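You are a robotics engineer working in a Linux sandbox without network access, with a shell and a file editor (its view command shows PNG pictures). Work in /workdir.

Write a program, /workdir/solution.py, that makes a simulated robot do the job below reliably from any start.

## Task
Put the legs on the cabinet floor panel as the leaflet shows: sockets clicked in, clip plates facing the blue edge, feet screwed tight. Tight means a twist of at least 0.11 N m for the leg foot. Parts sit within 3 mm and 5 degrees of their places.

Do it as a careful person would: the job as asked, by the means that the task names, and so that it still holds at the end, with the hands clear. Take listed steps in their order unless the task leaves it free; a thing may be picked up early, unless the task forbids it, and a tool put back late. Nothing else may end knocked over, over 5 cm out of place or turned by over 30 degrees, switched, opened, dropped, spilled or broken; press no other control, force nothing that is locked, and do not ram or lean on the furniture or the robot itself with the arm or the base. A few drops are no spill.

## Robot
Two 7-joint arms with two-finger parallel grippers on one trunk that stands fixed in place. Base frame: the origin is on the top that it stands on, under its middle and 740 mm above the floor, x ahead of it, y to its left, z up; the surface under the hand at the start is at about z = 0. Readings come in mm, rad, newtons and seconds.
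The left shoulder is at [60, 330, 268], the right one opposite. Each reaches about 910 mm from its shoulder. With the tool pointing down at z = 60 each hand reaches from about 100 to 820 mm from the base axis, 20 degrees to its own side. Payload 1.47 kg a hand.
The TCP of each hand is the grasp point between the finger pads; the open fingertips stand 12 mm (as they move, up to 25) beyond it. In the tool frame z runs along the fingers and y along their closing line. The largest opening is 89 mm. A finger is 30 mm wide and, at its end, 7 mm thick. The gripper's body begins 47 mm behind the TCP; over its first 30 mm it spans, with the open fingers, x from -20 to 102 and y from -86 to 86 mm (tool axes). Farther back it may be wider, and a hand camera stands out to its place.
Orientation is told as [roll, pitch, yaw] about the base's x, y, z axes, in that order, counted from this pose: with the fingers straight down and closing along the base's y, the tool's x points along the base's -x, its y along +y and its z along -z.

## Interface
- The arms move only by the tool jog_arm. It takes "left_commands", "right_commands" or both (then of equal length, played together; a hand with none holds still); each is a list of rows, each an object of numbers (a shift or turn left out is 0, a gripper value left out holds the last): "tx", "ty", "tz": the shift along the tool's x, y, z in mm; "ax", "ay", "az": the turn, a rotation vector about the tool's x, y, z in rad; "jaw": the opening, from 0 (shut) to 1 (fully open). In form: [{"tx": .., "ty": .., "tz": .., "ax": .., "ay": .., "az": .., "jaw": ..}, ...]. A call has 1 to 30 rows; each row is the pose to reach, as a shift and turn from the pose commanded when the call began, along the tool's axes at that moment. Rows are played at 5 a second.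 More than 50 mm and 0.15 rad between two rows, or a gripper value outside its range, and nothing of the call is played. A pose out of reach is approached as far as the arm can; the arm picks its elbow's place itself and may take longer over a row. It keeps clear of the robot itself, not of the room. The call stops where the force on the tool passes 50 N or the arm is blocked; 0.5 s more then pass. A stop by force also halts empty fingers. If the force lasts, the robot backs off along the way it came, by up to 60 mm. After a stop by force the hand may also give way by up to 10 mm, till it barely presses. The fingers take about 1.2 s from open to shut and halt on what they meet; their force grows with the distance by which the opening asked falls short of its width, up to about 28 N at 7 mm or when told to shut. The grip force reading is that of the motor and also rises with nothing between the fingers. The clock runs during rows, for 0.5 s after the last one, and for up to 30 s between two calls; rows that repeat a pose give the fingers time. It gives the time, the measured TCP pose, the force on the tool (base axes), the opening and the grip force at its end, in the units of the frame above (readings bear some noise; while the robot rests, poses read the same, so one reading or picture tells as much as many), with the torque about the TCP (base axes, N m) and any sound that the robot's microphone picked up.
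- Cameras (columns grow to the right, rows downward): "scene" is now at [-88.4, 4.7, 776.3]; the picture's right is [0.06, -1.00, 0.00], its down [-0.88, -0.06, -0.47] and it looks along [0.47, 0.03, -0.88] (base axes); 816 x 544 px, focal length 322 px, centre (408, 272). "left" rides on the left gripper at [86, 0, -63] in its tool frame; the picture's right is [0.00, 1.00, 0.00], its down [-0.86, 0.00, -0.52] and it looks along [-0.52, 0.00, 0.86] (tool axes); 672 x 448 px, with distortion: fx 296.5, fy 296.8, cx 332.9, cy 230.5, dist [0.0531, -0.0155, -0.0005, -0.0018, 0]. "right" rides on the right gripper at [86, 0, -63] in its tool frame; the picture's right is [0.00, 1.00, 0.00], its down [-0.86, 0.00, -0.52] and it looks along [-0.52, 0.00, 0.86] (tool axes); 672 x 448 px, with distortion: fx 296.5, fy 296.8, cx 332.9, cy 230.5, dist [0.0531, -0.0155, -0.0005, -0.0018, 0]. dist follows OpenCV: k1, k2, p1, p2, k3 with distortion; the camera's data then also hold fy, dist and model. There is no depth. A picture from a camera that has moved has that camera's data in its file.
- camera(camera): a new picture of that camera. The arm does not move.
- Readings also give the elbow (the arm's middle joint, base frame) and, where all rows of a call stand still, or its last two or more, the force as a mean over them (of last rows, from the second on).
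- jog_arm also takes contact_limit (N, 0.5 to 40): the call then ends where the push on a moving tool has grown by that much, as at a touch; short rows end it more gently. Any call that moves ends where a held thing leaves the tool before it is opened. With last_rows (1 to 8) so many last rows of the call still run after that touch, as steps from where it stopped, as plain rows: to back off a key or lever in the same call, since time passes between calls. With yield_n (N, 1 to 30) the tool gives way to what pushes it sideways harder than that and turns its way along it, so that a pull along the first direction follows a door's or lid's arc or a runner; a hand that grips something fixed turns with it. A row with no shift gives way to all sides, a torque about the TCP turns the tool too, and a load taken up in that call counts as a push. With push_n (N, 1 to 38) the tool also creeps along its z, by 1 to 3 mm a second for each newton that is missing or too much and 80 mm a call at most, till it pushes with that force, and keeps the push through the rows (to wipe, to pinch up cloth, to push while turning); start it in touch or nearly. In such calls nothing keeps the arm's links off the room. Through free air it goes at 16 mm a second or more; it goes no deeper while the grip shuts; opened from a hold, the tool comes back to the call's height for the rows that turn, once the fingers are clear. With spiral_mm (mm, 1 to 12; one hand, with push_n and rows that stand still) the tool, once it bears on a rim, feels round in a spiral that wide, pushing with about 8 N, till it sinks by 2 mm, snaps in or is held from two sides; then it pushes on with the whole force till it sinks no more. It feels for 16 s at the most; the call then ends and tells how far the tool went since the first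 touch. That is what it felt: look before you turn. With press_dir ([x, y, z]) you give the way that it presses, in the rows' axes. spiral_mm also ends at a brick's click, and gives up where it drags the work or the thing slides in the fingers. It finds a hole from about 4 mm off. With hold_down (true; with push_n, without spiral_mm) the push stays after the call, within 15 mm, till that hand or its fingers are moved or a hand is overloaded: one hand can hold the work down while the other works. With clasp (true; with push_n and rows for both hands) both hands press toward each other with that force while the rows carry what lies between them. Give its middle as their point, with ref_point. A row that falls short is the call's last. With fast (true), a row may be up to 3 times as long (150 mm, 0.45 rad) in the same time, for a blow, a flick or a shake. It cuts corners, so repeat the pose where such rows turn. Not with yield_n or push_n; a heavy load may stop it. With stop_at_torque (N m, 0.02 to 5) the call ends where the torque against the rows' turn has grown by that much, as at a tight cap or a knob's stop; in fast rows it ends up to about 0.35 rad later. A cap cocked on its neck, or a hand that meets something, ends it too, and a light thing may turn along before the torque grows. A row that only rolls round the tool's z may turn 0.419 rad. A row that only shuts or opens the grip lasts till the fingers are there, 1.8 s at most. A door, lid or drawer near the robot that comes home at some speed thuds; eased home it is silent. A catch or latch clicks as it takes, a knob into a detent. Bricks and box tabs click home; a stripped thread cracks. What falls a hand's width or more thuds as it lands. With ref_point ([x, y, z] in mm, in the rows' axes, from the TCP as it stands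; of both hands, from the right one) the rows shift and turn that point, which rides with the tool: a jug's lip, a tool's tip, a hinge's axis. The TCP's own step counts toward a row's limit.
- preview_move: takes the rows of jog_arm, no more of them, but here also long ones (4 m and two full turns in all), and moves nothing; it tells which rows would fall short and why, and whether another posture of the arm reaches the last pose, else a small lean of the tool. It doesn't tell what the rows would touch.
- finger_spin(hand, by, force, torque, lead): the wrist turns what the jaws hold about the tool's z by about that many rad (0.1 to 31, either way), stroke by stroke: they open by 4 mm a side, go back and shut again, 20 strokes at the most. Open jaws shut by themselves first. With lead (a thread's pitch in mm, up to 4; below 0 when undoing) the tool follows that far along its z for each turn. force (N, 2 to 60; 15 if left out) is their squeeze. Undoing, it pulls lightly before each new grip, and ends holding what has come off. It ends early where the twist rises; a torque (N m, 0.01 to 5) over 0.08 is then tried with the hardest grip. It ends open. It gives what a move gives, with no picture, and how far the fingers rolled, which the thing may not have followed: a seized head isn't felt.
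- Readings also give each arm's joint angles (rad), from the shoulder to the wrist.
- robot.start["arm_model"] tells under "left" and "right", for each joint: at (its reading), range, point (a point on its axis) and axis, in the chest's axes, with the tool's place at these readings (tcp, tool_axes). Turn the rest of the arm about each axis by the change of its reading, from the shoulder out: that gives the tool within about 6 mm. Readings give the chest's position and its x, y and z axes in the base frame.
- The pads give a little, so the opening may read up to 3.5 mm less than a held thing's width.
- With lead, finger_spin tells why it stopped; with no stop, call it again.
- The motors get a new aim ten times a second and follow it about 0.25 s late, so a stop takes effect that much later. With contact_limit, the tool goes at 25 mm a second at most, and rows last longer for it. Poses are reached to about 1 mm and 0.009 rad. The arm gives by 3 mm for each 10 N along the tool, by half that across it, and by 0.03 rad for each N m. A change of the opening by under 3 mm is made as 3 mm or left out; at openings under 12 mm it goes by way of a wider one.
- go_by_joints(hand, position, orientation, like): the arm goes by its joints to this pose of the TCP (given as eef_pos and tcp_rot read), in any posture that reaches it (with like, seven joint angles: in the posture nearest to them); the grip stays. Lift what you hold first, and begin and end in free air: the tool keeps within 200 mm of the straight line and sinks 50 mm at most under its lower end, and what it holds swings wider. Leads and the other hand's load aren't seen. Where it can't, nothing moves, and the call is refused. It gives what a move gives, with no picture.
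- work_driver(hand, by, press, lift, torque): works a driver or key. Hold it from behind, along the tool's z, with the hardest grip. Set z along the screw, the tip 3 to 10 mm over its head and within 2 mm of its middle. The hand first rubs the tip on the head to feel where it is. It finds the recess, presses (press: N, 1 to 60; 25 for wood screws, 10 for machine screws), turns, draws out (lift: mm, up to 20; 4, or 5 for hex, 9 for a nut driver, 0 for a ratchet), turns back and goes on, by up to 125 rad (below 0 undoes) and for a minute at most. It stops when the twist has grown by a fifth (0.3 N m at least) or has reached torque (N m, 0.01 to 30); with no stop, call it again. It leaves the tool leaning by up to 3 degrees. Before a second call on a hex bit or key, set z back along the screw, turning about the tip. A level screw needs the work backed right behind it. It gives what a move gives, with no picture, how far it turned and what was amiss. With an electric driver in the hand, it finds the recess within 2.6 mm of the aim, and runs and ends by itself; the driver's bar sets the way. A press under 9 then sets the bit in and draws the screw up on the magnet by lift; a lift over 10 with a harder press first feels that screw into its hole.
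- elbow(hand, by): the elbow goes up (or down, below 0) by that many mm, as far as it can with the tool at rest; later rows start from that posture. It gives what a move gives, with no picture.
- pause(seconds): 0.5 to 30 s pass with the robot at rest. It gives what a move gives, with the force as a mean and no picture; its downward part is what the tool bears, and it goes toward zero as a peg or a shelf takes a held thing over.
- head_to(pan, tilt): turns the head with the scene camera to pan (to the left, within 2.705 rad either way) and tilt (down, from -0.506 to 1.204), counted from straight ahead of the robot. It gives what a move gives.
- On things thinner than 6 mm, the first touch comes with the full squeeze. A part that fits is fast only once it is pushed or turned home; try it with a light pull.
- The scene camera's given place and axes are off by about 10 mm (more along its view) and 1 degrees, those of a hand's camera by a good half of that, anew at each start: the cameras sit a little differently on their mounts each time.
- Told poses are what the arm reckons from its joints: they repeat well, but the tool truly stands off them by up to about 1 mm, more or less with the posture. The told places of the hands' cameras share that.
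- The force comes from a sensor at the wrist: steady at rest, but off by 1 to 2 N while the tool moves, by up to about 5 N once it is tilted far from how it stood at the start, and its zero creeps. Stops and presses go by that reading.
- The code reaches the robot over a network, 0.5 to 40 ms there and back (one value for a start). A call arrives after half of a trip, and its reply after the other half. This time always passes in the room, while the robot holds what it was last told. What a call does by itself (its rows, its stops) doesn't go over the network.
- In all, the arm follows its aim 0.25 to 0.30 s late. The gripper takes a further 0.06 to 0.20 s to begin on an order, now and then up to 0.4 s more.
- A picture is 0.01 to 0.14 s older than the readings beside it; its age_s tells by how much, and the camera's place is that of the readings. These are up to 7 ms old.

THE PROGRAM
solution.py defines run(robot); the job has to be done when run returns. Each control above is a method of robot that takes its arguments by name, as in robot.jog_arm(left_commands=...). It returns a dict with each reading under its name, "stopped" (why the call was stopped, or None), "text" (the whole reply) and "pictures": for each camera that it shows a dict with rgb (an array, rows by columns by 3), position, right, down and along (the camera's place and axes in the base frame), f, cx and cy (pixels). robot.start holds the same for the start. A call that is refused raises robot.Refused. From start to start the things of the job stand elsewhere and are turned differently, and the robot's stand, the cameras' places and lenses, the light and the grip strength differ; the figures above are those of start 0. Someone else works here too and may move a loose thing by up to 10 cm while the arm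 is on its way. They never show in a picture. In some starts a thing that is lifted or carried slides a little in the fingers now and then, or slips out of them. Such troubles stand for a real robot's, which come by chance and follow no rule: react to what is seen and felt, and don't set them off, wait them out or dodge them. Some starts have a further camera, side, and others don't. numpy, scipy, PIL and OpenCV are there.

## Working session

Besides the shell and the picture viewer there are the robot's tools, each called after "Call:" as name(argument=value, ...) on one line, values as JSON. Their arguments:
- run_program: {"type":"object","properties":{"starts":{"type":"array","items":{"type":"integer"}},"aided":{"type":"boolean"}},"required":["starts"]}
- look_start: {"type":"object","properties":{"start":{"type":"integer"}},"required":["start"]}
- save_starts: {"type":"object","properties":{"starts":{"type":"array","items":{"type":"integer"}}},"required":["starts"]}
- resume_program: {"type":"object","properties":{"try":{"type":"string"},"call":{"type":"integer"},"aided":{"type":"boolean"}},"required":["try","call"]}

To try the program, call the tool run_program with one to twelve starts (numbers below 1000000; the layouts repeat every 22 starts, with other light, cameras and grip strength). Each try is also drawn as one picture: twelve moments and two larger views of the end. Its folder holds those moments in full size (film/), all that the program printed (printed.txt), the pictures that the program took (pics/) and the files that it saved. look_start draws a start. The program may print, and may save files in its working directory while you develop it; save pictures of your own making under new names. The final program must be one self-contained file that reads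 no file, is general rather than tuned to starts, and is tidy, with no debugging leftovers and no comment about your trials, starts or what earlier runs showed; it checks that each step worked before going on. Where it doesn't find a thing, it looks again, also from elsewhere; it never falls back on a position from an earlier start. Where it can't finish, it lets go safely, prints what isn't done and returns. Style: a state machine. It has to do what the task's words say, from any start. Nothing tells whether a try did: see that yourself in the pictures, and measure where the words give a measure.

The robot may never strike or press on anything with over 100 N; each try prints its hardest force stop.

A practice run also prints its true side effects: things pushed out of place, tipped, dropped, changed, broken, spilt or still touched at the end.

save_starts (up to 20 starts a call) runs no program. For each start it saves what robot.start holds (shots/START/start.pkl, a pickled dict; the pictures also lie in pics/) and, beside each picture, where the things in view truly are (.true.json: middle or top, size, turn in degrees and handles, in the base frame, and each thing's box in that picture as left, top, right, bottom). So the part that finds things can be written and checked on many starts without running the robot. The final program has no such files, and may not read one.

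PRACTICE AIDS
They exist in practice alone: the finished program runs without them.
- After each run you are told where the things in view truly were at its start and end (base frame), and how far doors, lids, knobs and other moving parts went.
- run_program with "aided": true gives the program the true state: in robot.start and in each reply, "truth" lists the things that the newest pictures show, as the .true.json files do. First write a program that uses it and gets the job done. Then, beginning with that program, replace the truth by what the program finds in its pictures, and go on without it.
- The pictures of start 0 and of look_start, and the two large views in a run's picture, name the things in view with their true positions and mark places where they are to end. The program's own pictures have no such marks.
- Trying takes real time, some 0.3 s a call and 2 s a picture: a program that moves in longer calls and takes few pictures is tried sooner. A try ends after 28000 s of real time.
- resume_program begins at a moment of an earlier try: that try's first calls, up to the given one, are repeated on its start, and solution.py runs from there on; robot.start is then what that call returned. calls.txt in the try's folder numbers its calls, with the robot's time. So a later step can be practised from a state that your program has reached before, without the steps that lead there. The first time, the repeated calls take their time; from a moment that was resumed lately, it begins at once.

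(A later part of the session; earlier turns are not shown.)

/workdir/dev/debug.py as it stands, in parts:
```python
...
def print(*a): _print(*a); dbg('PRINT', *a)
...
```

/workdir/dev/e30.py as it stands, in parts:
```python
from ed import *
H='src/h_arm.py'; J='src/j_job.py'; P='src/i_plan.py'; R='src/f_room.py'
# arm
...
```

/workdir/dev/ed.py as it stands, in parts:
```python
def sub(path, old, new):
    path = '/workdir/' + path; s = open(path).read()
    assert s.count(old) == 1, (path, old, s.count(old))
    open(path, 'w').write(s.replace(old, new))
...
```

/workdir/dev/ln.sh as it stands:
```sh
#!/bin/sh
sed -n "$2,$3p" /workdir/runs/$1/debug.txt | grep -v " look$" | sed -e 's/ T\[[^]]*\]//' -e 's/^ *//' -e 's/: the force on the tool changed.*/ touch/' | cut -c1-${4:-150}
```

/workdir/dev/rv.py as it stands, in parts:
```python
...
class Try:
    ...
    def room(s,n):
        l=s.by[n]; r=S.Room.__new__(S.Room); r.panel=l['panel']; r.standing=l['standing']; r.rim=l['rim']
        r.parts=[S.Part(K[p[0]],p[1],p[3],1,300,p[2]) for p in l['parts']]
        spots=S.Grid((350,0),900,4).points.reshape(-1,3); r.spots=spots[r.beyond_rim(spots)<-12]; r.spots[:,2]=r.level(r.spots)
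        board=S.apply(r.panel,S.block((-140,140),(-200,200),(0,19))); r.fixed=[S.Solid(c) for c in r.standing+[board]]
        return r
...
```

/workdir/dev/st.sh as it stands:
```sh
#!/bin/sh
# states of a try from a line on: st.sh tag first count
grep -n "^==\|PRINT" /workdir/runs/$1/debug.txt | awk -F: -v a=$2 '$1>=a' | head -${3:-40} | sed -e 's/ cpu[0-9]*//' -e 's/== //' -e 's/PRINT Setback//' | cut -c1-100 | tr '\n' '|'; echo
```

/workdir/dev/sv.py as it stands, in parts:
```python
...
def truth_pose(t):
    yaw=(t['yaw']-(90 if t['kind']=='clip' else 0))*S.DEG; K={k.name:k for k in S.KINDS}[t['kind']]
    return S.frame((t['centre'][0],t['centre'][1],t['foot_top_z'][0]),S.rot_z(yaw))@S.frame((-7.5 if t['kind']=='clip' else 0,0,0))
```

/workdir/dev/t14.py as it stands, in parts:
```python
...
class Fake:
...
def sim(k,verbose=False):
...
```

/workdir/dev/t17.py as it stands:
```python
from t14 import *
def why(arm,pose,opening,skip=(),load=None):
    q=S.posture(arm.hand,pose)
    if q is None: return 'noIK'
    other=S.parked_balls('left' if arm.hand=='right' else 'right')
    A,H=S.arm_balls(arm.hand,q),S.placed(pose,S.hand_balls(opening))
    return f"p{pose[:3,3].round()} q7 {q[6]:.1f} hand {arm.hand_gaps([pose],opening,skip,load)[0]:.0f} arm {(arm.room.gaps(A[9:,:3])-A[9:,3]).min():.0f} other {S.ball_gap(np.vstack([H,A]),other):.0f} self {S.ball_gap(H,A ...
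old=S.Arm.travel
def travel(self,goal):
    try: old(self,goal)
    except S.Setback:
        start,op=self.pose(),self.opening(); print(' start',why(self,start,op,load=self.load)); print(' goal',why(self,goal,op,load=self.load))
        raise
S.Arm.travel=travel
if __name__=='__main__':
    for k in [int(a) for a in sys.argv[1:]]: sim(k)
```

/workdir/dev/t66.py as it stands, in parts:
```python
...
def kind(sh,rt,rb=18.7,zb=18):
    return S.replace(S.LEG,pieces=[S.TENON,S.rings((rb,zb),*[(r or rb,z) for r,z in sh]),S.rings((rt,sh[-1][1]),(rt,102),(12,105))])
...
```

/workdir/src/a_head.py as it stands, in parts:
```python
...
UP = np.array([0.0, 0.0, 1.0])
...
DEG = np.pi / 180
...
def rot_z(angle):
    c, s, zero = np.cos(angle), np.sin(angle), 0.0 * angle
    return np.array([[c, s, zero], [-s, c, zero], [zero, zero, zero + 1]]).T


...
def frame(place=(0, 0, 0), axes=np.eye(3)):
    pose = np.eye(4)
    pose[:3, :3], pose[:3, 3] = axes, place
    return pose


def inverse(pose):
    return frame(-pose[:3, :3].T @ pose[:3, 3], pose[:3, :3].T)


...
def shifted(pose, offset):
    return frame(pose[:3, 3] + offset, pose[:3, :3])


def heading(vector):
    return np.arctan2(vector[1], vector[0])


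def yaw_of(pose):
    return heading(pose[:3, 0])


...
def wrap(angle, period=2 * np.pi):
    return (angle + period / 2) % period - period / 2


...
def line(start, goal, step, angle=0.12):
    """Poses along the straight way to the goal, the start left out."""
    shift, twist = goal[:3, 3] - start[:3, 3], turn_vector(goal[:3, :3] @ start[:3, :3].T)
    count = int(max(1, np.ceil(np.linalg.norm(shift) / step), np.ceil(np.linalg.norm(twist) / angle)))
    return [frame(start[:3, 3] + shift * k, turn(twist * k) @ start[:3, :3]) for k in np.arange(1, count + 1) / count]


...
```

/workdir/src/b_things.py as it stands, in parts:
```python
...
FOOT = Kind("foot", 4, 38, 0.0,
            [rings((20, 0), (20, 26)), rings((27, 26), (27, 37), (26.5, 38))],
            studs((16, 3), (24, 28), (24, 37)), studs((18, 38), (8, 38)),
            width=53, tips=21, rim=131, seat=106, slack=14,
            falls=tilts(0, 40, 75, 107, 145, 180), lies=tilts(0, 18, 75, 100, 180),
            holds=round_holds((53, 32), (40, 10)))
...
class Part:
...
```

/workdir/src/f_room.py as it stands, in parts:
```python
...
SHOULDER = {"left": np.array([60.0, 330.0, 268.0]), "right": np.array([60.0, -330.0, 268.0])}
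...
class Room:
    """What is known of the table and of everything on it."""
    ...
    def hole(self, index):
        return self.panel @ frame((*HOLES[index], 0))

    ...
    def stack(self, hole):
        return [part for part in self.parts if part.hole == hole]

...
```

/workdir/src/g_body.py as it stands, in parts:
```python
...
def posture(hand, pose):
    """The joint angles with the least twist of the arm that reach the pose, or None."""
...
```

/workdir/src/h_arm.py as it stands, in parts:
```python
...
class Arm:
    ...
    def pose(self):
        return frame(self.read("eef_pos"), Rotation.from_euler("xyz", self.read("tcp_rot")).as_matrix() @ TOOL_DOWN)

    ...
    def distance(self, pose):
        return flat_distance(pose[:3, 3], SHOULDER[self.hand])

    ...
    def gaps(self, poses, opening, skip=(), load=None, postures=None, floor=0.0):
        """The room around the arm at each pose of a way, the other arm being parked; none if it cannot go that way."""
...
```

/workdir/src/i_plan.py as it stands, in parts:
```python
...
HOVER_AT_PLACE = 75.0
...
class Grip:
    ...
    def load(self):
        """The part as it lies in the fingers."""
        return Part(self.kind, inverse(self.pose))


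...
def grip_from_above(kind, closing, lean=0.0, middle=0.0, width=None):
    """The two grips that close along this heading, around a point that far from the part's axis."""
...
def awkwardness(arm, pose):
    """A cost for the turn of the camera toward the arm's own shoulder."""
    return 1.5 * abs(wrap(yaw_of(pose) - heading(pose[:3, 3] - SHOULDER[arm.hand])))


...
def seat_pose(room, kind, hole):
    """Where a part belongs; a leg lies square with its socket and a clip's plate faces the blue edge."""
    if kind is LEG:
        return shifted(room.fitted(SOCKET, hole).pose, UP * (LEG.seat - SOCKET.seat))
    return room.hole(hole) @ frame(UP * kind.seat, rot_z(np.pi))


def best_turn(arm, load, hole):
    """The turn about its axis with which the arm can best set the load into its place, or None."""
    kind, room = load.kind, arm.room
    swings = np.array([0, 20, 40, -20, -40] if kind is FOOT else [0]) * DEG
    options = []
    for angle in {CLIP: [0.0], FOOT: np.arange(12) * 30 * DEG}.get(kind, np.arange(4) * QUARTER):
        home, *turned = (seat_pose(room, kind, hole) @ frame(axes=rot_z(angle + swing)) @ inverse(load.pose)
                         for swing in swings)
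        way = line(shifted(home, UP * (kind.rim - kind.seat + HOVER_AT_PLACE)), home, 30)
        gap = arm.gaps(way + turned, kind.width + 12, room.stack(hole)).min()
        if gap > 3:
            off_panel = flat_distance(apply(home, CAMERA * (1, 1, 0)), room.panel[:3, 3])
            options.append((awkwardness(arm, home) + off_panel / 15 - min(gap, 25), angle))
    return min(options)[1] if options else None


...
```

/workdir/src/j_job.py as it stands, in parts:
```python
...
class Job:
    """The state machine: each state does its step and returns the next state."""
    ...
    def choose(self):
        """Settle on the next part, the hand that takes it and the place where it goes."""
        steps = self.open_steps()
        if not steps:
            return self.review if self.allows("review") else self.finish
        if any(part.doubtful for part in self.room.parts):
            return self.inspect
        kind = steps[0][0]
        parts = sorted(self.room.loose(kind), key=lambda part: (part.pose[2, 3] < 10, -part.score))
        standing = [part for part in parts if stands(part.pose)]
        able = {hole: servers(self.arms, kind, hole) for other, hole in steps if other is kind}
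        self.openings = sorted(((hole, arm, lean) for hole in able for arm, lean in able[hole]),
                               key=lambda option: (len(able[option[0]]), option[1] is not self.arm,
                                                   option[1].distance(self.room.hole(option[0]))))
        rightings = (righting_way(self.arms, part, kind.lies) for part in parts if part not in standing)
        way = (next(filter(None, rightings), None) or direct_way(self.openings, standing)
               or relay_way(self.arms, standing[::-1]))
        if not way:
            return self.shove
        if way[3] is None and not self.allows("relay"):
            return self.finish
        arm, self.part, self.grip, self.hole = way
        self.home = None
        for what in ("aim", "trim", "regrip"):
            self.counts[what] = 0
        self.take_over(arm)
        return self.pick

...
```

View /workdir/runs/036_start121/film.png

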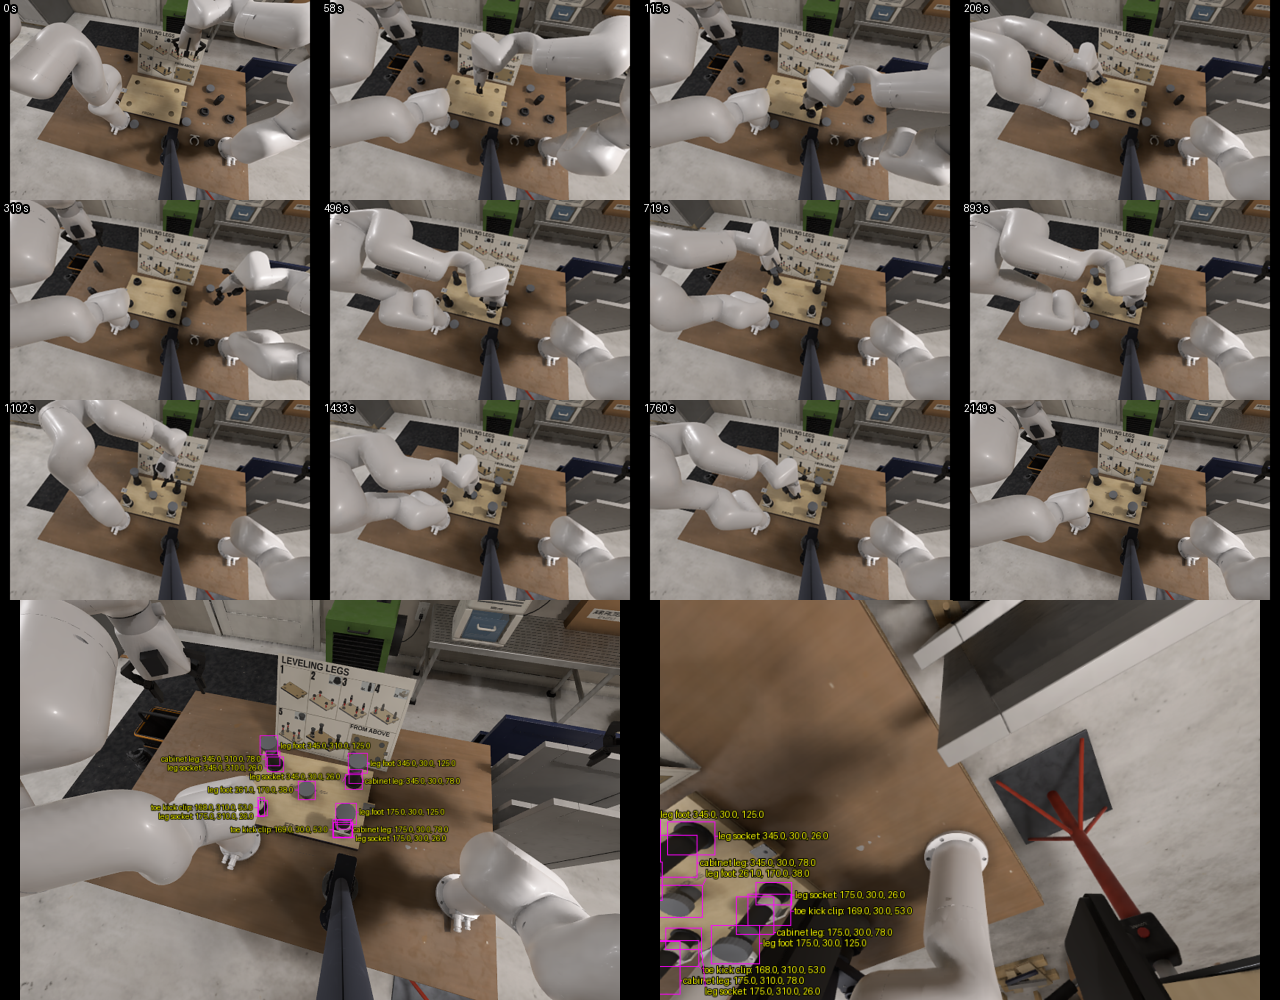

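```bash
cd /workdir/dev && cat > t85.py <<'E'
from t17 import *
k=11
P,lf,tb,T=W[k]; room=S.Room(P,lf,tb)
for h in range(4):
    room.parts.append(S.Part(S.SOCKET,room.hole(h)@S.frame(S.UP*8.5),hole=h,done=True))
    room.parts.append(S.Part(S.LEG,room.hole(h)@S.frame(S.UP*26),hole=h,done=True))
    if h<2: room.parts.append(S.Part(S.CLIP,S.seat_pose(room,S.CLIP,h),hole=h,done=True))
    if h>0: room.parts.append(S.Part(S.FOOT,S.seat_pose(room,S.FOOT,h),hole=h,done=True))
rb=Fake(); J=S.Job(rb); J.room=room
for a in J.arms: a.room=room
print(room.hole(0)[:3,3])
for arm in J.arms:
  for lean in (0,10,20,30,40,50):
    g=S.grip_from_above(S.FOOT,0,lean*S.DEG)[0]
    out=[]
    for ang in range(0,360,10):
        home=S.seat_pose(room,S.FOOT,0)@S.frame(axes=S.rot_z(ang*S.DEG))@g.pose
        gap=arm.gaps([home],65,room.stack(0))[0]
        way=S.line(S.shifted(home,S.UP*100),home,30)
        g2=arm.gaps(way,65,room.stack(0)).min()
        if gap>-30: out.append(f"{S.yaw_of(home)/S.DEG:.0f}:{gap:.0f}/{g2:.0f}")
    print(arm.hand,lean,' '.join(out))
E
python3 t85.py; cat > t86.py <<'E'
from t17 import *
ob=S.best_turn
def bt(arm,load,hole):
    r=ob(arm,load,hole); LAST[:]=[arm,load,hole,r]; return r
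LAST=[]
S.best_turn=bt
for k in (14,16):
    sim(k); arm,load,hole,r=LAST; kind=load.kind
    home=S.seat_pose(arm.room,kind,hole)@S.frame(axes=S.rot_z(r))@S.inverse(load.pose)
    print(hole,r,home[:3,3].round(),arm.distance(home))
    for rise in range(0,110,10):
        q=S.posture(arm.hand,S.shifted(home,S.UP*rise)); print(rise, None if q is None else q.round(2))
E
python3 t86.py
```

```text
[174.78 309.32   0.  ]
left 0 
left 10 
left 20 -80:-16/-16 -70:-5/-6 -60:0/-1 -50:6/4 -40:11/10 -30:17/16 -20:17/17 -10:17/17 0:17/17 10:16/15 20:10/9 30:5/3 40:-1/-2 50:-6/-6 60:-17/-17
left 30 -90:-17/-18 -80:-7/-8 -70:-2/-3 -60:3/1 -50:8/6 -40:13/11 -30:19/18 -20:17/17 -10:0/0 0:-1/-1 10:0/0 20:12/10 30:7/5 40:2/0 50:-3/-4 60:-8/-8 70:-18/-19 -100:-29/-30
left 40 -90:-9/-10 -80:-5/-6 -70:0/-1 -60:5/3 -50:10/8 -40:16/13 -30:22/20 -20:7/7 -10:-13/-13 0:-22/-22 10:-13/-13 20:7/7 30:9/7 40:4/2 50:-1/-2 60:-6/-7 70:-10/-10 80:-21/-24 -100:-19/-23
left 50 -90:-7/-9 -80:-3/-4 -70:3/-0 -60:7/4 -50:12/10 -40:18/16 -30:24/22 -20:9/7 -10:-11/-14 0:-21/-23 10:-11/-14 20:9/7 30:11/9 40:6/4 50:2/-1 60:-4/-5 70:-8/-9 80:-17/-19 90:-30/-31 -110:-28/-30 -100:-15/-15
right 0 
right 10 -30:-27/-30 -20:-29/-30
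right 20 -60:-29/-50 -50:-21/-40 -40:-15/-29 -30:-14/-19 -20:-14/-14 -10:-14/-14 0:-13/-13 10:-13/-13 20:-13/-inf
right 30 -70:-22/-53 -60:-12/-41 -50:-5/-29 -40:-2/-19 -30:2/-10 -20:4/-3 -10:0/0 0:-1/-1 10:0/-inf
right 40 -90:-29/-72 -80:-17/-57 -70:-5/-44 -60:2/-31 -50:9/-20 -40:14/-10 -30:19/-5 -20:7/1 -10:-13/-13 0:-22/-22
right 50 -90:-12/-62 -80:-3/-inf -30:24/-2 -20:9/3 -10:-11/-14 0:-21/-inf -100:-24/-76
 start p[307. 543. 142.] q7 -0.0 hand 97 arm 136 other 415 self 195
 goal noIK
14 rS0 rS1 lS2 lS[307. 543.]the left arm has no free way rows 101 fl 8 4s []
3 4.71238898038469 [396. -20.  50.] 484.9254429604449
0 [ 1.26  0.37 -0.46  2.18  0.27  0.65  2.88]
10 [ 1.3   0.35 -0.5   2.17  0.27  0.68  2.88]
20 [ 1.34  0.33 -0.55  2.17  0.27  0.7   2.88]
30 [ 1.39  0.32 -0.6   2.16  0.27  0.73  2.88]
40 [ 1.43  0.31 -0.65  2.16  0.27  0.76  2.88]
50 [ 1.48  0.29 -0.7   2.15  0.27  0.78  2.88]
60 [ 1.53  0.28 -0.75  2.14  0.27  0.81  2.88]
70 [ 1.59  0.27 -0.81  2.13  0.26  0.84  2.88]
80 None
90 None
100 None
 start p[309. 121. 161.] q7 0.1 hand 67 arm 145 other 317 self 196
 goal noIK
16 rS0 rS1 lS2 lS~20w46 lS[309. 121.]the left arm has no free way rows 134 fl 10 5s []
3 4.71238898038469 [395. -19.  50.] 483.3043659181763
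0 [ 1.27  0.37 -0.47  2.18  0.27  0.65  2.89]
10 [ 1.31  0.35 -0.51  2.18  0.27  0.67  2.89]
20 [ 1.35  0.33 -0.55  2.17  0.27  0.7   2.89]
30 [ 1.39  0.32 -0.6   2.17  0.27  0.73  2.89]
40 [ 1.44  0.3  -0.65  2.16  0.27  0.75  2.89]
50 [ 1.49  0.29 -0.71  2.16  0.27  0.78  2.89]
60 [ 1.54  0.28 -0.76  2.15  0.27  0.81  2.89]
70 [ 1.6   0.27 -0.82  2.14  0.26  0.84  2.89]
80 None
90 None
100 None
```

```bash
cd /workdir/dev && python3 - <<'E'
from ed import *
sub('src/i_plan.py', "swings = np.array([0, 20, 40, -20, -40] if kind is FOOT else [0]) * DEG", "swings = np.array([0, 18, -18] if kind is FOOT else [0]) * DEG")
sub('src/i_plan.py', "FOOT: np.arange(12) * 30 * DEG}", "FOOT: np.arange(24) * 15 * DEG}")
sub('src/i_plan.py', """        way = line(shifted(home, UP * (kind.rim - kind.seat + HOVER_AT_PLACE)), home, 30)
        gap = arm.gaps(way + turned, kind.width + 12, room.stack(hole)).min()
""", """        way = line(home, shifted(home, UP * (kind.rim - kind.seat + HOVER_AT_PLACE)), 30)
        gap = arm.gaps([*turned, home, *way], kind.width + 12, room.stack(hole)).min()
""")
sub('src/i_plan.py', """    return 1.5 * abs(wrap(yaw_of(pose) - heading(pose[:3, 3] - SHOULDER[arm.hand])))
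""", """    angle = abs(wrap(yaw_of(pose) - heading(pose[:3, 3] - SHOULDER[arm.hand])))
    return 1.5 * angle + 40 * max(angle - 150 * DEG, 0)
""")
sub('src/j_job.py', """        rightings = (righting_way""", """        if not self.openings:
            return self.search
        rightings = (righting_way""")
E
python3 t17.py 11 14 16 18 5 | cut -c1-250; cd ..; grep -n "PRINT" runs/036_start114/debug.txt runs/036_start116/debug.txt
```

```text
11 lS0/30 lS2 lS1 rS~20w46 rS3 rL1 rL0/30 lL2 lL3 lC[lrlr]1 lC~40w48(2/7) lC[----]0/30 lF<97>0/30 lF<180>2 lF<180>1 lF~30w53 lF<180>3 review rows 456 fl 37 29s 
14 rS0 rS1 lS2 lS3 lL0 rL1 rL~20w38 rL3 lL~20w38 lL2 lC[lrl-]0/30(8/7) lC[lrlr]1 lF<180>0 lF<180>2 lF<180>1 rF~20w53 rF<180>3 review rows 441 fl 37 25s 
16 lS0/30 lS2 rS1 lS~20w46 lS3 lL0/30 lL2 rL~20w38 rL1 lL~20w38 lL3 rC~0w11 rC[lrlr]1 lC~20w48 rC[lrl-]0/30 lF<180>0 lF<180>2 lF<180>1 rF~20w53 rF<180>3 review rows 476 fl 47 27s 
18 lS0/30 lS2 rS~20w46 rS1 lS~20w46 lS3 lL0/30 lL2 lL1 rL~20w38 rL3 rC[lrlr]1 lC[l-l-]0/30 lF<142>0/30 lF<180>2 rF<180>1 rF~20w53 rF<180>3 review rows 464 fl 42 33s 
5 lS0/30 lS2 lS1 lS3 lL0 lL2 rL1 lL~20w38 lL3 lC[lrlr]1 lC~20w48 rC[lrl-]0/30 lF<180>0 lF<180>2 rF<180>1 rF<180>3 review rows 441 fl 38 28s 
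runs/036_start114/debug.txt:136:PRINT Setback: the socket did not go in
runs/036_start114/debug.txt:1058:PRINT All parts are fitted.
runs/036_start116/debug.txt:310:PRINT Setback: the leg slipped out of the fingers
runs/036_start116/debug.txt:515:PRINT Setback: the leg did not go in
runs/036_start116/debug.txt:553:PRINT Setback: the leg did not go in
runs/036_start116/debug.txt:597:PRINT Setback: the leg did not go in
runs/036_start116/debug.txt:604:PRINT Setback: the leg slipped out of the fingers
runs/036_start116/debug.txt:715:PRINT Setback: the right arm has no free way
runs/036_start116/debug.txt:1379:PRINT All parts are fitted.
```

```bash
cd /workdir/dev && cat > t87.py <<'E'
from t17 import *
for k in (5,16):
    P,lf,tb,T=W[k]; room=S.Room(P,lf,tb); room.parts=[S.Part(K[t['kind']],truth_pose(t)) for t in T if t['kind']!='leaflet']
    rb=Fake(); J=S.Job(rb); J.room=room
    for a in J.arms: a.room=room
    print(k,room.hole(0)[:3,3].round(),[round(a.distance(room.hole(0))) for a in J.arms])
    for arm in J.arms:
        g=S.grip_from_above(S.SOCKET,0,0)[0]
        for ang in range(0,360,30):
            home=S.seat_pose(room,S.SOCKET,0)@S.frame(axes=S.rot_z(ang*S.DEG))@g.pose
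            way=[home]+S.line(home,S.shifted(home,S.UP*85.5),30)
            gs=[arm.gaps([p],58,room.stack(0))[0] for p in way]
            if max(gs)>-10: print(arm.hand,round(S.yaw_of(home)/S.DEG),np.round(gs),why(arm,way[-1],58))
E
python3 t87.py; cd ..; dev/ln.sh 036_start114 88 160 170
```

```text
5 [225. 259.   0.] [179, 612]
left -90 [-inf -inf  18.  28.] p[225. 259. 136.] q7 -1.2 hand 53 arm 42 other 370 self 42
left -60 [-inf -inf  24.  42.] p[225. 259. 136.] q7 -0.6 hand 59 arm 42 other 398 self 57
left -30 [-inf -inf  24.  34.] p[225. 259. 136.] q7 -0.1 hand 44 arm 42 other 414 self 48
left 0 [-inf -inf  18.  36.] p[225. 259. 136.] q7 0.4 hand 36 arm 42 other 414 self 52
left 30 [-inf -inf  24.  36.] p[225. 259. 136.] q7 0.9 hand 36 arm 42 other 420 self 50
left 60 [-inf -inf  18.  23.] p[225. 259. 136.] q7 1.5 hand 40 arm 42 other 420 self 37
left 90 [-inf -inf  18.  28.] p[225. 259. 136.] q7 2.0 hand 53 arm 42 other 420 self 42
left 120 [-inf -inf  11.  11.] p[225. 259. 136.] q7 2.5 hand 42 arm 42 other 420 self 25
left 180 [-inf -inf  -5.  -6.] p[225. 259. 136.] q7 -2.7 hand 24 arm 42 other 414 self 8
left -150 [-inf -inf  24.  26.] p[225. 259. 136.] q7 -2.2 hand 36 arm 42 other 400 self 40
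left -120 [-inf -inf  18.  23.] p[225. 259. 136.] q7 -1.7 hand 40 arm 42 other 371 self 37
right -90 [ 5.  8. -3. -7.] p[225. 259. 136.] q7 2.9 hand 53 arm 76 other 7 self 345
right -60 [ 5.  9.  3. -1.] p[225. 259. 136.] q7 2.3 hand 59 arm 76 other 13 self 356
right -30 [ 5.  9.  8. -4.] p[225. 259. 136.] q7 1.8 hand 44 arm 76 other 10 self 356
right 0 [ 2.  9.  5. -8.] p[225. 259. 136.] q7 1.3 hand 36 arm 76 other 6 self 356
right 30 [-5.  9.  8.  2.] p[225. 259. 136.] q7 0.8 hand 36 arm 76 other 16 self 356
right 60 [ 5.  9. -1. -5.] p[225. 259. 136.] q7 0.3 hand 40 arm 76 other 9 self 356
right 90 [ 2.  8. -3. -7.] p[225. 259. 136.] q7 -0.3 hand 53 arm 76 other 7 self 356
right 120 [-3.  8.  3. -1.] p[225. 259. 136.] q7 -0.8 hand 42 arm 76 other 13 self 356
right 180 [ -8.  -9. -18. -40.] p[225. 259. 136.] q7 -1.8 hand 24 arm 76 other -26 self 356
right -150 [ -5.   9.  -0. -12.] p[225. 259. 136.] q7 -2.4 hand 36 arm 76 other 2 self 356
right -120 [ 5.  9. -1. -5.] p[225. 259. 136.] q7 -2.9 hand 40 arm 76 other 9 self 343
16 [224. 261.   0.] [178, 613]
left -90 [-inf -inf  22.  27.] p[224. 261. 136.] q7 -1.2 hand 53 arm 42 other 372 self 41
left -60 [-inf -inf  25.  42.] p[224. 261. 136.] q7 -0.6 hand 53 arm 42 other 399 self 56
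left -30 [-inf -inf  25.  33.] p[224. 261. 136.] q7 -0.1 hand 39 arm 42 other 416 self 47
left 0 [-inf -inf  22.  32.] p[224. 261. 136.] q7 0.4 hand 32 arm 42 other 415 self 51
left 30 [-inf -inf  22.  32.] p[224. 261. 136.] q7 0.9 hand 32 arm 42 other 420 self 49
left 60 [-inf -inf  17.  22.] p[224. 261. 136.] q7 1.4 hand 38 arm 42 other 420 self 36
left 90 [-inf -inf  22.  27.] p[224. 261. 136.] q7 2.0 hand 53 arm 42 other 420 self 41
left 120 [-inf -inf  10.  10.] p[224. 261. 136.] q7 2.5 hand 41 arm 42 other 420 self 24
left -180 [-inf -inf  -7.  -8.] p[224. 261. 136.] q7 -2.7 hand 22 arm 42 other 415 self 6
left -150 [-inf -inf  18.  25.] p[224. 261. 136.] q7 -2.2 hand 32 arm 42 other 401 self 39
left -120 [-inf -inf  17.  22.] p[224. 261. 136.] q7 -1.7 hand 38 arm 42 other 373 self 36
right -90 [ 4.  7. -4. -8.] p[224. 261. 136.] q7 2.9 hand 53 arm 76 other 6 self 345
right -60 [ 4.  8.  2. -2.] p[224. 261. 136.] q7 2.3 hand 53 arm 76 other 12 self 357
right -30 [ 4.  8.  8. -5.] p[224. 261. 136.] q7 1.8 hand 39 arm 76 other 9 self 357
right 0 [-5.  8.  4. -8.] p[224. 261. 136.] q7 1.3 hand 32 arm 76 other 6 self 357
right 30 [-6.  8.  7.  1.] p[224. 261. 136.] q7 0.8 hand 32 arm 76 other 15 self 357
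right 60 [ 4.  8. -2. -6.] p[224. 261. 136.] q7 0.3 hand 38 arm 76 other 8 self 357
right 90 [-3.  7. -4. -8.] p[224. 261. 136.] q7 -0.3 hand 53 arm 76 other 6 self 357
right 120 [-2.  7.  2. -2.] p[224. 261. 136.] q7 -0.8 hand 41 arm 76 other 12 self 357
right -180 [-10. -10. -19. -41.] p[224. 261. 136.] q7 -1.8 hand 22 arm 76 other -27 self 357
right -150 [ -6.   8.  -1. -14.] p[224. 261. 136.] q7 -2.4 hand 32 arm 76 other 0 self 357
right -120 [ 4.  8. -2. -6.] p[224. 261. 136.] q7 -2.9 hand 38 arm 76 other 8 self 343
70 t117 r go_  [119.0 -7.5 166.9] [0.3 0.0 -160.1] F[0.1 -0.2 0.4] op60.1  
71 t118 r jog2 cont8 [119.9 -8.0 141.5] [-0.1 0.2 -160.1] F[0.0 -0.1 0.3] op60.1  
73 t122 r jog4 cont8 [119.9 -6.9 65.5] [-0.1 0.0 -159.9] F[-0.1 -0.2 0.3] op60.1  
75 t123 r jog1  [119.8 -6.8 65.7] [-0.1 0.0 -159.9] F[0.0 -0.2 0.4] op60.1  
76 t124 r jog2  [119.6 -8.0 65.7] [-0.1 0.0 -159.9] F[-0.1 -0.1 0.4] op60.1  
77 t125 r jog2  [119.6 -8.0 65.7] [-0.1 0.0 -159.9] F[-0.1 -0.2 0.3] op60.1  
78 t126 r jog2  [119.9 -7.0 65.8] [-0.1 0.0 -159.9] F[-0.1 -0.2 0.5] op60.1  
79 t128 r jog7 cont6 [119.9 -6.5 41.8] [-0.1 0.0 -159.9] F[0.1 0.1 0.0] op60.1  
80 t130 r jog1  [119.9 -6.4 42.0] [-0.1 0.0 -159.9] F[0.1 0.2 0.3] op45.5  
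81 t132 r jog5  [119.9 -6.7 141.8] [-0.1 -0.1 -159.9] F[0.1 0.1 -0.7] op45.5  
load socket s0.79 in tool [-0.83, -0.33, 42.01] ax[-0.0, -0.1] yaw20.1 moved [-0.4, 0.2, -0.0] [0.0, -0.0, -0.0]
== aim cpu23
83 t133 r jog1  [119.7 -6.2 167.0] [-0.1 0.0 -159.9] F[0.0 0.3 -0.5] op45.5  
84 t136 r go_  [445.4 -169.2 190.7] [-0.2 -0.1 -69.9] F[0.1 0.1 -0.6] op45.5  
85 t139 r jog3 cont8 [444.9 -168.9 136.0] [-0.1 -0.1 -69.9] F[0.1 0.0 -0.5] op45.5  
load socket s0.97 in tool [-0.83, 0.52, 42.03] ax[-0.0, -0.1] yaw20.1 moved [0.3, -0.8, -0.0] [0.0, -0.0, -0.0]
panel [0.1, 0.7, 0.14] -0.02
== insert cpu23
87 t143 r jog3 cont8 [444.9 -168.8 65.6] [0.1 0.3 -69.9] F[0.0 0.0 -0.5] op45.5  
88 t144 r jog17 cont4 [444.9 -168.8 62.6] [0.1 0.3 -69.9] F[-0.1 0.0 1.0] op45.2 stopped in row 6 (right hand) touch
89 t145 r jog3  [445.1 -168.7 62.5] [0.0 0.3 -69.9] F[-2.7 -1.0 7.3] op45.2  
90 t146 r jog2  [445.0 -169.0 64.7] [0.1 0.3 -69.9] F[-0.1 0.0 -0.1] op45.2  
91 t147 r jog2  [443.8 -168.7 64.8] [0.3 0.2 -69.9] F[2.5 -0.6 -0.2] op45.2  
92 t149 r jog17 cont4 [444.0 -168.8 62.6] [0.3 0.2 -69.9] F[0.4 0.0 0.6] op45.2 stopped in row 5 (right hand) touch
93 t150 r jog3  [444.2 -168.6 62.4] [0.2 0.2 -69.9] F[-1.6 -0.7 6.7] op45.2  
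94 t151 r jog2  [443.9 -169.0 64.3] [0.3 0.2 -69.9] F[0.8 0.1 -0.3] op45.2  
95 t153 r jog16 cont4 [443.8 -168.7 62.7] [0.3 0.2 -69.9] F[-0.2 0.0 1.1] op45.2 stopped in row 6 (right hand) touch
96 t154 r jog3  [444.1 -168.5 62.5] [0.2 0.2 -69.9] F[-2.2 -0.8 7.2] op45.2  
97 t155 r jog2  [444.0 -168.9 64.3] [0.3 0.2 -69.9] F[0.1 -0.2 0.1] op45.2  
98 t156 r jog2  [444.2 -169.4 64.2] [0.2 0.4 -69.9] F[-1.2 2.0 0.2] op45.2  
99 t157 r jog2  [444.6 -169.6 63.9] [0.1 0.5 -69.8] F[-2.8 3.0 0.4] op45.2  
100 t158 r jog2  [444.9 -169.7 63.8] [0.0 0.6 -69.7] F[-4.7 5.1 0.7] op45.2  
101 t159 r jog16 cont4 [444.8 -169.7 62.6] [0.1 0.7 -69.6] F[0.6 -1.9 1.3] op45.2 stopped in row 5 (right hand) touch
102 t160 r jog3  [445.2 -169.5 62.4] [-0.1 0.5 -69.9] F[-1.9 -1.0 7.0] op45.2  
103 t161 r jog2  [444.9 -169.6 63.6] [-0.1 0.5 -69.9] F[0.8 -0.1 -0.8] op45.2  
104 t163 r jog15 cont4 [445.1 -169.4 62.6] [-0.2 0.4 -70.0] F[-0.6 -1.5 2.3] op45.2 stopped in row 4 (right hand) touch
105 t164 r jog3  [445.3 -169.4 62.4] [-0.1 0.4 -69.9] F[-3.0 -1.1 8.1] op45.2  
106 t165 r jog2  [444.8 -169.6 63.8] [-0.1 0.5 -69.9] F[-0.1 0.0 0.3] op45.2  
107 t166 r jog2  [444.4 -169.8 64.7] [0.0 0.5 -69.9] F[1.3 -0.2 0.1] op45.2  
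108 t167 r jog2  [444.3 -169.8 64.7] [0.1 0.5 -69.9] F[1.8 -0.2 0.2] op45.2  
109 t168 r jog2  [444.1 -169.9 64.8] [0.2 0.5 -69.9] F[2.6 -0.7 0.1] op45.2  
110 t169 r jog17 cont4 [444.2 -169.9 63.0] [0.6 0.6 -69.9] F[-0.0 -1.4 0.4] op45.2 stopped in row 5 (right hand) touch
111 t171 r jog3  [444.5 -169.9 62.7] [0.3 0.4 -69.8] F[-0.8 -0.3 5.1] op45.2  
112 t172 r jog2  [444.2 -169.9 64.7] [0.3 0.6 -69.8] F[1.0 0.6 -0.1] op45.2  
PRINT Setback: the socket did not go in
== recover cpu23
joints right [0.41, 0.112, -0.017, 2.445, 0.021, 0.579, -1.548]
113 t173 r jog6  [443.1 -171.4 154.1] [-0.1 0.3 -70.0] F[-1.9 -3.8 0.5] op45.2  
== aim cpu23
114 t175 r jog1 cont8 [444.3 -168.6 136.1] [0.0 -0.3 -69.9] F[-2.1 -3.7 0.5] op45.2  
load socket s0.83 in tool [-0.81, 0.78, 54.45] ax[-0.3, -0.1] yaw20.1 moved [0.1, -0.2, -12.4] [0.1, -0.3, -0.0]
panel [0.19, 0.49, 0.15] 0.02
== insert cpu23
116 t178 r jog3 cont8 [444.5 -169.0 77.4] [0.0 -0.3 -70.0] F[-2.0 -3.8 0.5] op45.2  
117 t180 r jog17 cont4 [444.6 -169.8 70.4] [0.0 -0.4 -70.0] F[-0.0 -0.6 0.4] op45.2 stopped in row 11 (right hand) touch
118 t182 r jog3  [445.1 -169.9 70.2] [-0.1 -0.4 -70.0] F[-1.2 -3.2 4.7] op45.2  
119 t183 r jog2  [444.7 -169.3 76.8] [0.1 -0.3 -70.0] F[-0.0 0.0 -0.2] op45.2  
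120 t184 r jog2  [444.8 -170.7 76.6] [0.0 -0.3 -70.0] F[-0.0 0.0 -0.3] op45.2  
121 t184 r jog2  [444.8 -169.4 77.3] [0.0 -0.3 -70.0] F[-0.1 0.0 -0.2] op45.2  
122 t187 r jog17 cont4 [444.5 -170.1 69.9] [0.0 -0.3 -70.0] F[0.1 -0.1 0.0] op45.2 stopped in row 11 (right hand) touch
123 t188 r jog3  [444.8 -170.0 66.7] [0.0 -0.3 -70.0] F[0.2 -0.2 0.1] op45.2  
124 t190 r jog6 cont4 [444.9 -170.0 64.2] [0.0 -0.4 -70.0] F[-0.2 0.1 0.8] op45.2 stopped in row 6 (right hand) touch
125 t191 r jog3  [445.2 -169.8 63.8] [-0.2 -0.5 -70.0] F[-2.0 -0.6 6.5] op45.2  
== click cpu23
126 t192 r jog1  [445.2 -169.8 63.8] [-0.2 -0.5 -70.0] F[-1.9 -0.6 6.5] op45.2  
127 t194 r jog8 push25 [444.7 -168.7 60.3] [-0.1 -0.3 -69.8] F[-10.3 -2.7 24.3] op45.2  snap
== let_go cpu23
128 t195 r jog2  [444.6 -168.8 60.3] [-0.1 -0.3 -69.8] F[-4.7 -0.1 11.9] op45.2  
```

```bash
cd /workdir; dev/st.sh 036_start116 280 70; dev/ln.sh 036_start116 296 312 170; echo ....; dev/ln.sh 036_start116 462 535 170
```

```text
280:insert|285:let_go|289:check|293:choose|295:pick left leg [570.6, 280.6, 0.0] hole 1 lean 0 room 17 op 52|308:aim|310:: the leg slipped out of the fingers|311:recover|315:search|338:choose|340:inspect|354:choose|356:pick left leg [455.3, 277.3, 18.6] hole None lean 0 room 17 op 52|370:put_down|381:choose|383:inspect|393:choose|397:pick right leg [400.4, -64.7, 38.3] hole None lean -40 room 16 op 52|411:put_down|422:choose|424:pick right leg [359.7, -30.3, 19.0] hole 1 lean 0 room 17 op 52|437:aim|445:insert|454:let_go|458:check|462:choose|464:pick right leg [529.9, -510.7, 0.0] hole 3 lean 0 room 17 op 52|476:aim|483:insert|515:: the leg did not go in|516:recover|519:aim|525:insert|553:: the leg did not go in|554:recover|557:aim|563:insert|597:: the leg did not go in|598:recover|601:aim|602:put_down|604::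 the leg slipped out of the fingers|605:recover|609:search|632:choose|634:inspect|646:choose|650:pick right leg [373.4, -7.4, 38.1] hole None lean 0 room 15 op 52|662:put_down|672:choose|674:inspect|684:choose|686:pick right leg [404.9, -3.6, 38.3] hole None lean 30 room 15 op 52|699:put_down|711:choose|713:pick right leg [359.7, -30.3, 19.0] hole 3 lean 0 room 17 op 52|715:: the right arm has no free way|716:recover|721:choose|723:inspect|735:choose|737:pick right leg [359.9, -29.9, 18.3] hole 3 lean 0 room 17 op 52|750:aim|757:insert|762:let_go|765:check|769:choose|771:pick right clip [256.0, -363.6, 0.0] hole None lean 20 room 17 op 70|783:put_down|794:choose|
213 t332 l jog1  [445.1 109.2 191.2] [0.3 0.3 68.7] F[0.2 0.0 0.3] op52.4  
214 t335 l go_  [571.4 280.7 285.7] [-0.1 0.0 173.5] F[0.1 -0.2 0.5] op52.4  
215 t340 l jog5 cont8 [569.7 280.4 174.4] [-0.2 0.0 173.3] F[0.1 0.0 0.8] op52.4  
217 t342 l jog2 cont8 [570.9 280.3 136.8] [0.3 0.0 173.8] F[0.3 0.0 0.7] op52.4  
219 t343 l jog1  [570.8 280.1 138.0] [-0.2 0.0 173.3] F[0.5 0.0 0.7] op52.4  
220 t347 l jog16 cont6 [570.7 280.0 74.9] [-0.2 0.0 173.3] F[-0.4 0.0 -0.1] op52.4  
221 t348 l jog1  [570.9 280.0 74.9] [-0.2 0.0 173.3] F[0.0 0.1 0.1] op37.6  
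222 t350 l jog5  [570.6 280.0 174.9] [-0.2 -0.1 173.3] F[-0.5 0.1 -1.0] op37.6  
load leg s0.95 in tool [0.37, 0.52, 74.82] ax[0.1, -0.2] yaw-30.7 moved [0.1, -0.6, 0.1] [0.1, 0.1, 20.5]
== aim cpu33
224 t351 l jog7  [535.4 223.1 272.5] [-0.2 0.1 173.3] F[-0.3 -0.2 0.0] op0.0 stopped in row 6 (left hand): the held thing left the tool; the commanded pose is now the mea
PRINT Setback: the leg slipped out of the fingers
== recover cpu33
joints left [0.162, 0.033, 0.061, 1.873, -0.007, 1.234, 0.108]
....
== choose cpu55
loose [('f', 367.0, 455.0, 0.9), ('c', 134.0, 257.0, 0.9), ('f', 269.0, 192.0, 0.8), ('f', 248.0, -287.0, 0.9), ('c', 256.0, -364.0, 0.9), ('f', 290.0, -471.0, 0.9), ('l'
== pick cpu55 right leg [529.9, -510.7, 0.0] hole 3 lean 0 room 17 op 52
342 t540 r jog1  [272.8 -170.4 200.6] [-0.1 1.7 -177.4] F[-0.1 0.3 0.3] op51.6  
343 t542 r go_  [529.6 -510.7 175.5] [0.1 0.1 160.8] F[-0.2 0.2 0.4] op51.6  
345 t545 r jog2 cont8 [531.0 -509.9 136.8] [0.1 0.0 160.7] F[0.1 0.2 0.5] op51.6  
347 t546 r jog1  [530.7 -510.8 137.9] [-0.1 0.0 161.0] F[-0.3 0.0 0.5] op51.6  
348 t550 r jog16 cont6 [530.5 -510.8 74.3] [-0.1 0.0 161.0] F[0.2 -0.1 0.0] op51.6  
349 t551 r jog1  [530.6 -510.8 74.4] [-0.1 0.0 161.0] F[0.2 -0.2 0.2] op37.2  
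350 t553 r jog5  [530.2 -510.8 174.5] [-0.1 -0.1 161.0] F[0.1 0.4 -1.0] op37.2  
load leg s0.92 in tool [0.08, 0.48, 74.3] ax[0.1, -0.1] yaw-58.6 moved [-0.2, -0.4, 0.1] [0.1, 0.1, 38.8]
== aim cpu55
352 t554 r jog1  [530.7 -511.3 199.6] [-0.1 0.0 161.0] F[0.4 0.1 -0.8] op37.2  
353 t556 r go_  [443.5 -170.0 192.3] [-0.3 0.1 -101.9] F[0.5 -0.1 -0.5] op37.2  
load leg s0.89 in tool [1.19, 0.4, 74.72] ax[-0.1, -0.1] yaw-148.7 moved [0.6, -0.9, -0.4] [-0.2, 0.0, 90.1]
panel [0.12, -0.34, 0.05] 0.06
fitted socket 3 s1.00 off [-0.1, -0.1, -0.1] [0.1, -0.1, 0.9]
== insert cpu56
355 t559 r jog3 cont8 [445.0 -172.2 123.3] [-0.1 0.1 -100.9] F[0.2 0.2 -0.5] op37.2  
356 t560 r jog2  [443.9 -171.2 122.6] [-0.1 0.1 -100.9] F[0.4 0.0 -0.7] op37.2  
357 t565 r jog24 cont8 [444.8 -170.1 105.2] [0.2 0.1 -100.7] F[0.5 3.0 1.2] op37.2 stopped in row 22 (right hand) touch
358 t566 r jog3  [445.0 -169.9 105.1] [0.1 0.0 -100.7] F[-1.7 2.6 7.3] op37.2  
359 t568 r jog2  [444.1 -171.4 120.8] [0.2 -0.1 -100.8] F[0.5 0.7 0.2] op37.2  
360 t568 r jog1  [444.8 -169.9 122.8] [-0.4 -0.2 -98.8] F[-0.2 0.2 -0.2] op37.2  
361 t569 r jog2  [444.9 -170.9 122.7] [-0.4 -0.2 -98.8] F[0.0 0.1 -0.3] op37.2  
362 t574 r jog24 cont8 [445.3 -170.3 105.3] [-0.3 0.1 -98.8] F[0.4 2.8 1.3] op37.2 stopped in row 22 (right hand) touch
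363 t575 r jog3  [445.2 -170.2 105.3] [-0.2 0.0 -98.8] F[-0.4 2.2 6.3] op37.2  
364 t576 r jog2  [444.5 -171.6 121.3] [-0.4 -0.2 -98.8] F[-0.2 -0.1 0.4] op37.2  
365 t577 r jog1  [443.9 -168.9 122.3] [0.3 -0.2 -100.6] F[-0.2 -0.4 0.5] op37.2  
366 t582 r jog24 cont8 [444.6 -169.0 105.2] [0.4 -0.3 -100.9] F[0.8 0.0 0.8] op37.2 stopped in row 23 (right hand) touch
367 t584 r jog3  [444.6 -169.2 105.3] [0.3 -0.1 -100.9] F[-0.2 -1.1 6.3] op37.2  
368 t584 r jog2  [444.1 -168.2 121.4] [0.1 0.0 -100.8] F[0.4 0.5 -0.4] op37.2  
369 t585 r jog1  [445.2 -169.6 122.0] [0.1 0.0 -98.6] F[0.1 0.0 -0.1] op37.2  
370 t586 r jog2  [444.1 -168.6 121.7] [0.1 0.0 -98.6] F[0.4 0.0 -0.2] op37.2  
371 t587 r jog2  [444.2 -168.6 121.7] [0.1 0.0 -98.6] F[0.3 0.1 -0.2] op37.2  
372 t589 r jog23 cont8 [445.0 -169.0 119.4] [0.0 -0.3 -98.7] F[-0.1 0.0 0.9] op37.2 stopped in row 7 (right hand) touch
373 t590 r jog3  [445.0 -169.3 115.3] [-0.1 -0.2 -98.5] F[0.4 -1.3 -1.0] op37.2  
374 t594 r jog17 cont8 [445.0 -168.8 105.2] [-0.1 -0.4 -98.5] F[-0.3 -0.4 0.6] op37.2 stopped in row 16 (right hand) touch
375 t595 r jog3  [445.0 -168.9 105.1] [-0.1 -0.3 -98.7] F[-3.8 -3.3 7.6] op37.2  
376 t596 r jog2  [444.9 -168.4 121.1] [-0.1 0.1 -98.5] F[-0.1 0.3 0.0] op37.2  
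377 t597 r jog1  [444.0 -168.4 123.0] [0.0 -0.3 -100.7] F[-0.3 0.4 -0.1] op37.2  
378 t602 r jog25 cont8 [444.6 -169.2 105.2] [0.1 -0.3 -100.7] F[1.4 -0.2 1.5] op37.2 stopped in row 24 (right hand) touch
379 t604 r jog3  [444.6 -169.2 105.2] [0.1 -0.3 -100.7] F[0.2 -1.4 6.9] op37.2  
380 t604 r jog2  [442.8 -169.0 120.6] [-0.1 -0.4 -100.7] F[0.6 0.0 0.0] op37.2  
381 t605 r jog1  [445.8 -169.5 123.2] [-0.1 0.2 -99.0] F[0.3 0.0 -0.2] op37.2  
382 t606 r jog2  [444.7 -169.3 122.9] [-0.1 0.1 -99.0] F[0.2 0.0 0.1] op37.2  
383 t611 r jog25 cont8 [445.2 -169.4 105.2] [-0.1 0.1 -99.0] F[-0.4 0.0 1.3] op37.2 stopped in row 23 (right hand) touch
384 t612 r jog3  [445.1 -169.2 105.2] [0.0 -0.1 -99.0] F[-1.3 -0.5 6.4] op37.2  
385 t613 r jog2  [444.1 -169.8 121.2] [0.1 0.1 -98.6] F[-0.1 -0.1 -0.4] op37.2  
PRINT Setback: the leg did not go in
== recover cpu56
joints right [0.349, -0.019, 0.047, 2.398, 0.002, 0.759, -1.028]
386 t615 r jog6  [444.9 -169.3 211.1] [0.1 0.1 -98.6] F[0.2 -0.1 0.0] op37.2  
== aim cpu56
387 t617 r jog1 cont8 [443.8 -171.5 193.1] [0.0 0.0 -102.2] F[-0.1 -0.2 0.0] op37.2  
load leg s0.94 in tool [1.11, 0.26, 74.95] ax[-0.1, -0.1] yaw-148.1 moved [0.1, -0.1, -0.2] [0.0, -0.0, -0.6]
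panel [-0.08, -0.32, 0.09] 0.04
fitted socket 3 s1.00 off [-0.1, -0.1, -0.2] [0.1, -0.1, 0.9]
== insert cpu56
389 t620 r jog3 cont8 [444.1 -171.3 122.4] [-0.2 -0.1 -100.1] F[0.0 -0.1 0.1] op37.2  
390 t626 r jog24 cont8 [444.7 -170.4 105.3] [0.0 0.3 -99.9] F[0.4 2.8 1.5] op37.2 stopped in row 24 (right hand) touch
391 t627 r jog3  [445.0 -170.1 105.2] [-0.2 0.0 -99.8] F[-1.5 2.4 6.9] op37.2  
392 t628 r jog2  [443.8 -171.5 121.1] [-0.2 -0.1 -99.9] F[0.7 0.8 0.4] op37.2  
393 t629 r jog2  [443.6 -170.3 120.8] [-0.3 -0.3 -99.9] F[-0.1 0.2 -0.3] op37.2  
394 t633 r jog22 cont8 [444.5 -169.6 105.1] [-0.2 -0.2 -99.9] F[0.7 0.8 1.7] op37.2 stopped in row 21 (right hand) touch
395 t634 r jog3  [444.7 -169.6 105.1] [-0.2 -0.2 -99.9] F[-2.1 1.1 7.5] op37.2  
396 t636 r jog2  [444.1 -169.6 122.4] [-0.3 -0.2 -99.9] F[-0.1 -0.1 0.1] op37.2  
397 t638 r jog2  [443.0 -170.5 122.2] [-0.3 -0.2 -99.9] F[0.1 -0.2 0.2] op37.2  
398 t643 r jog24 cont8 [444.2 -169.7 105.1] [0.0 -0.1 -99.9] F[0.2 0.6 1.4] op37.2 stopped in row 23 (right hand) touch
```

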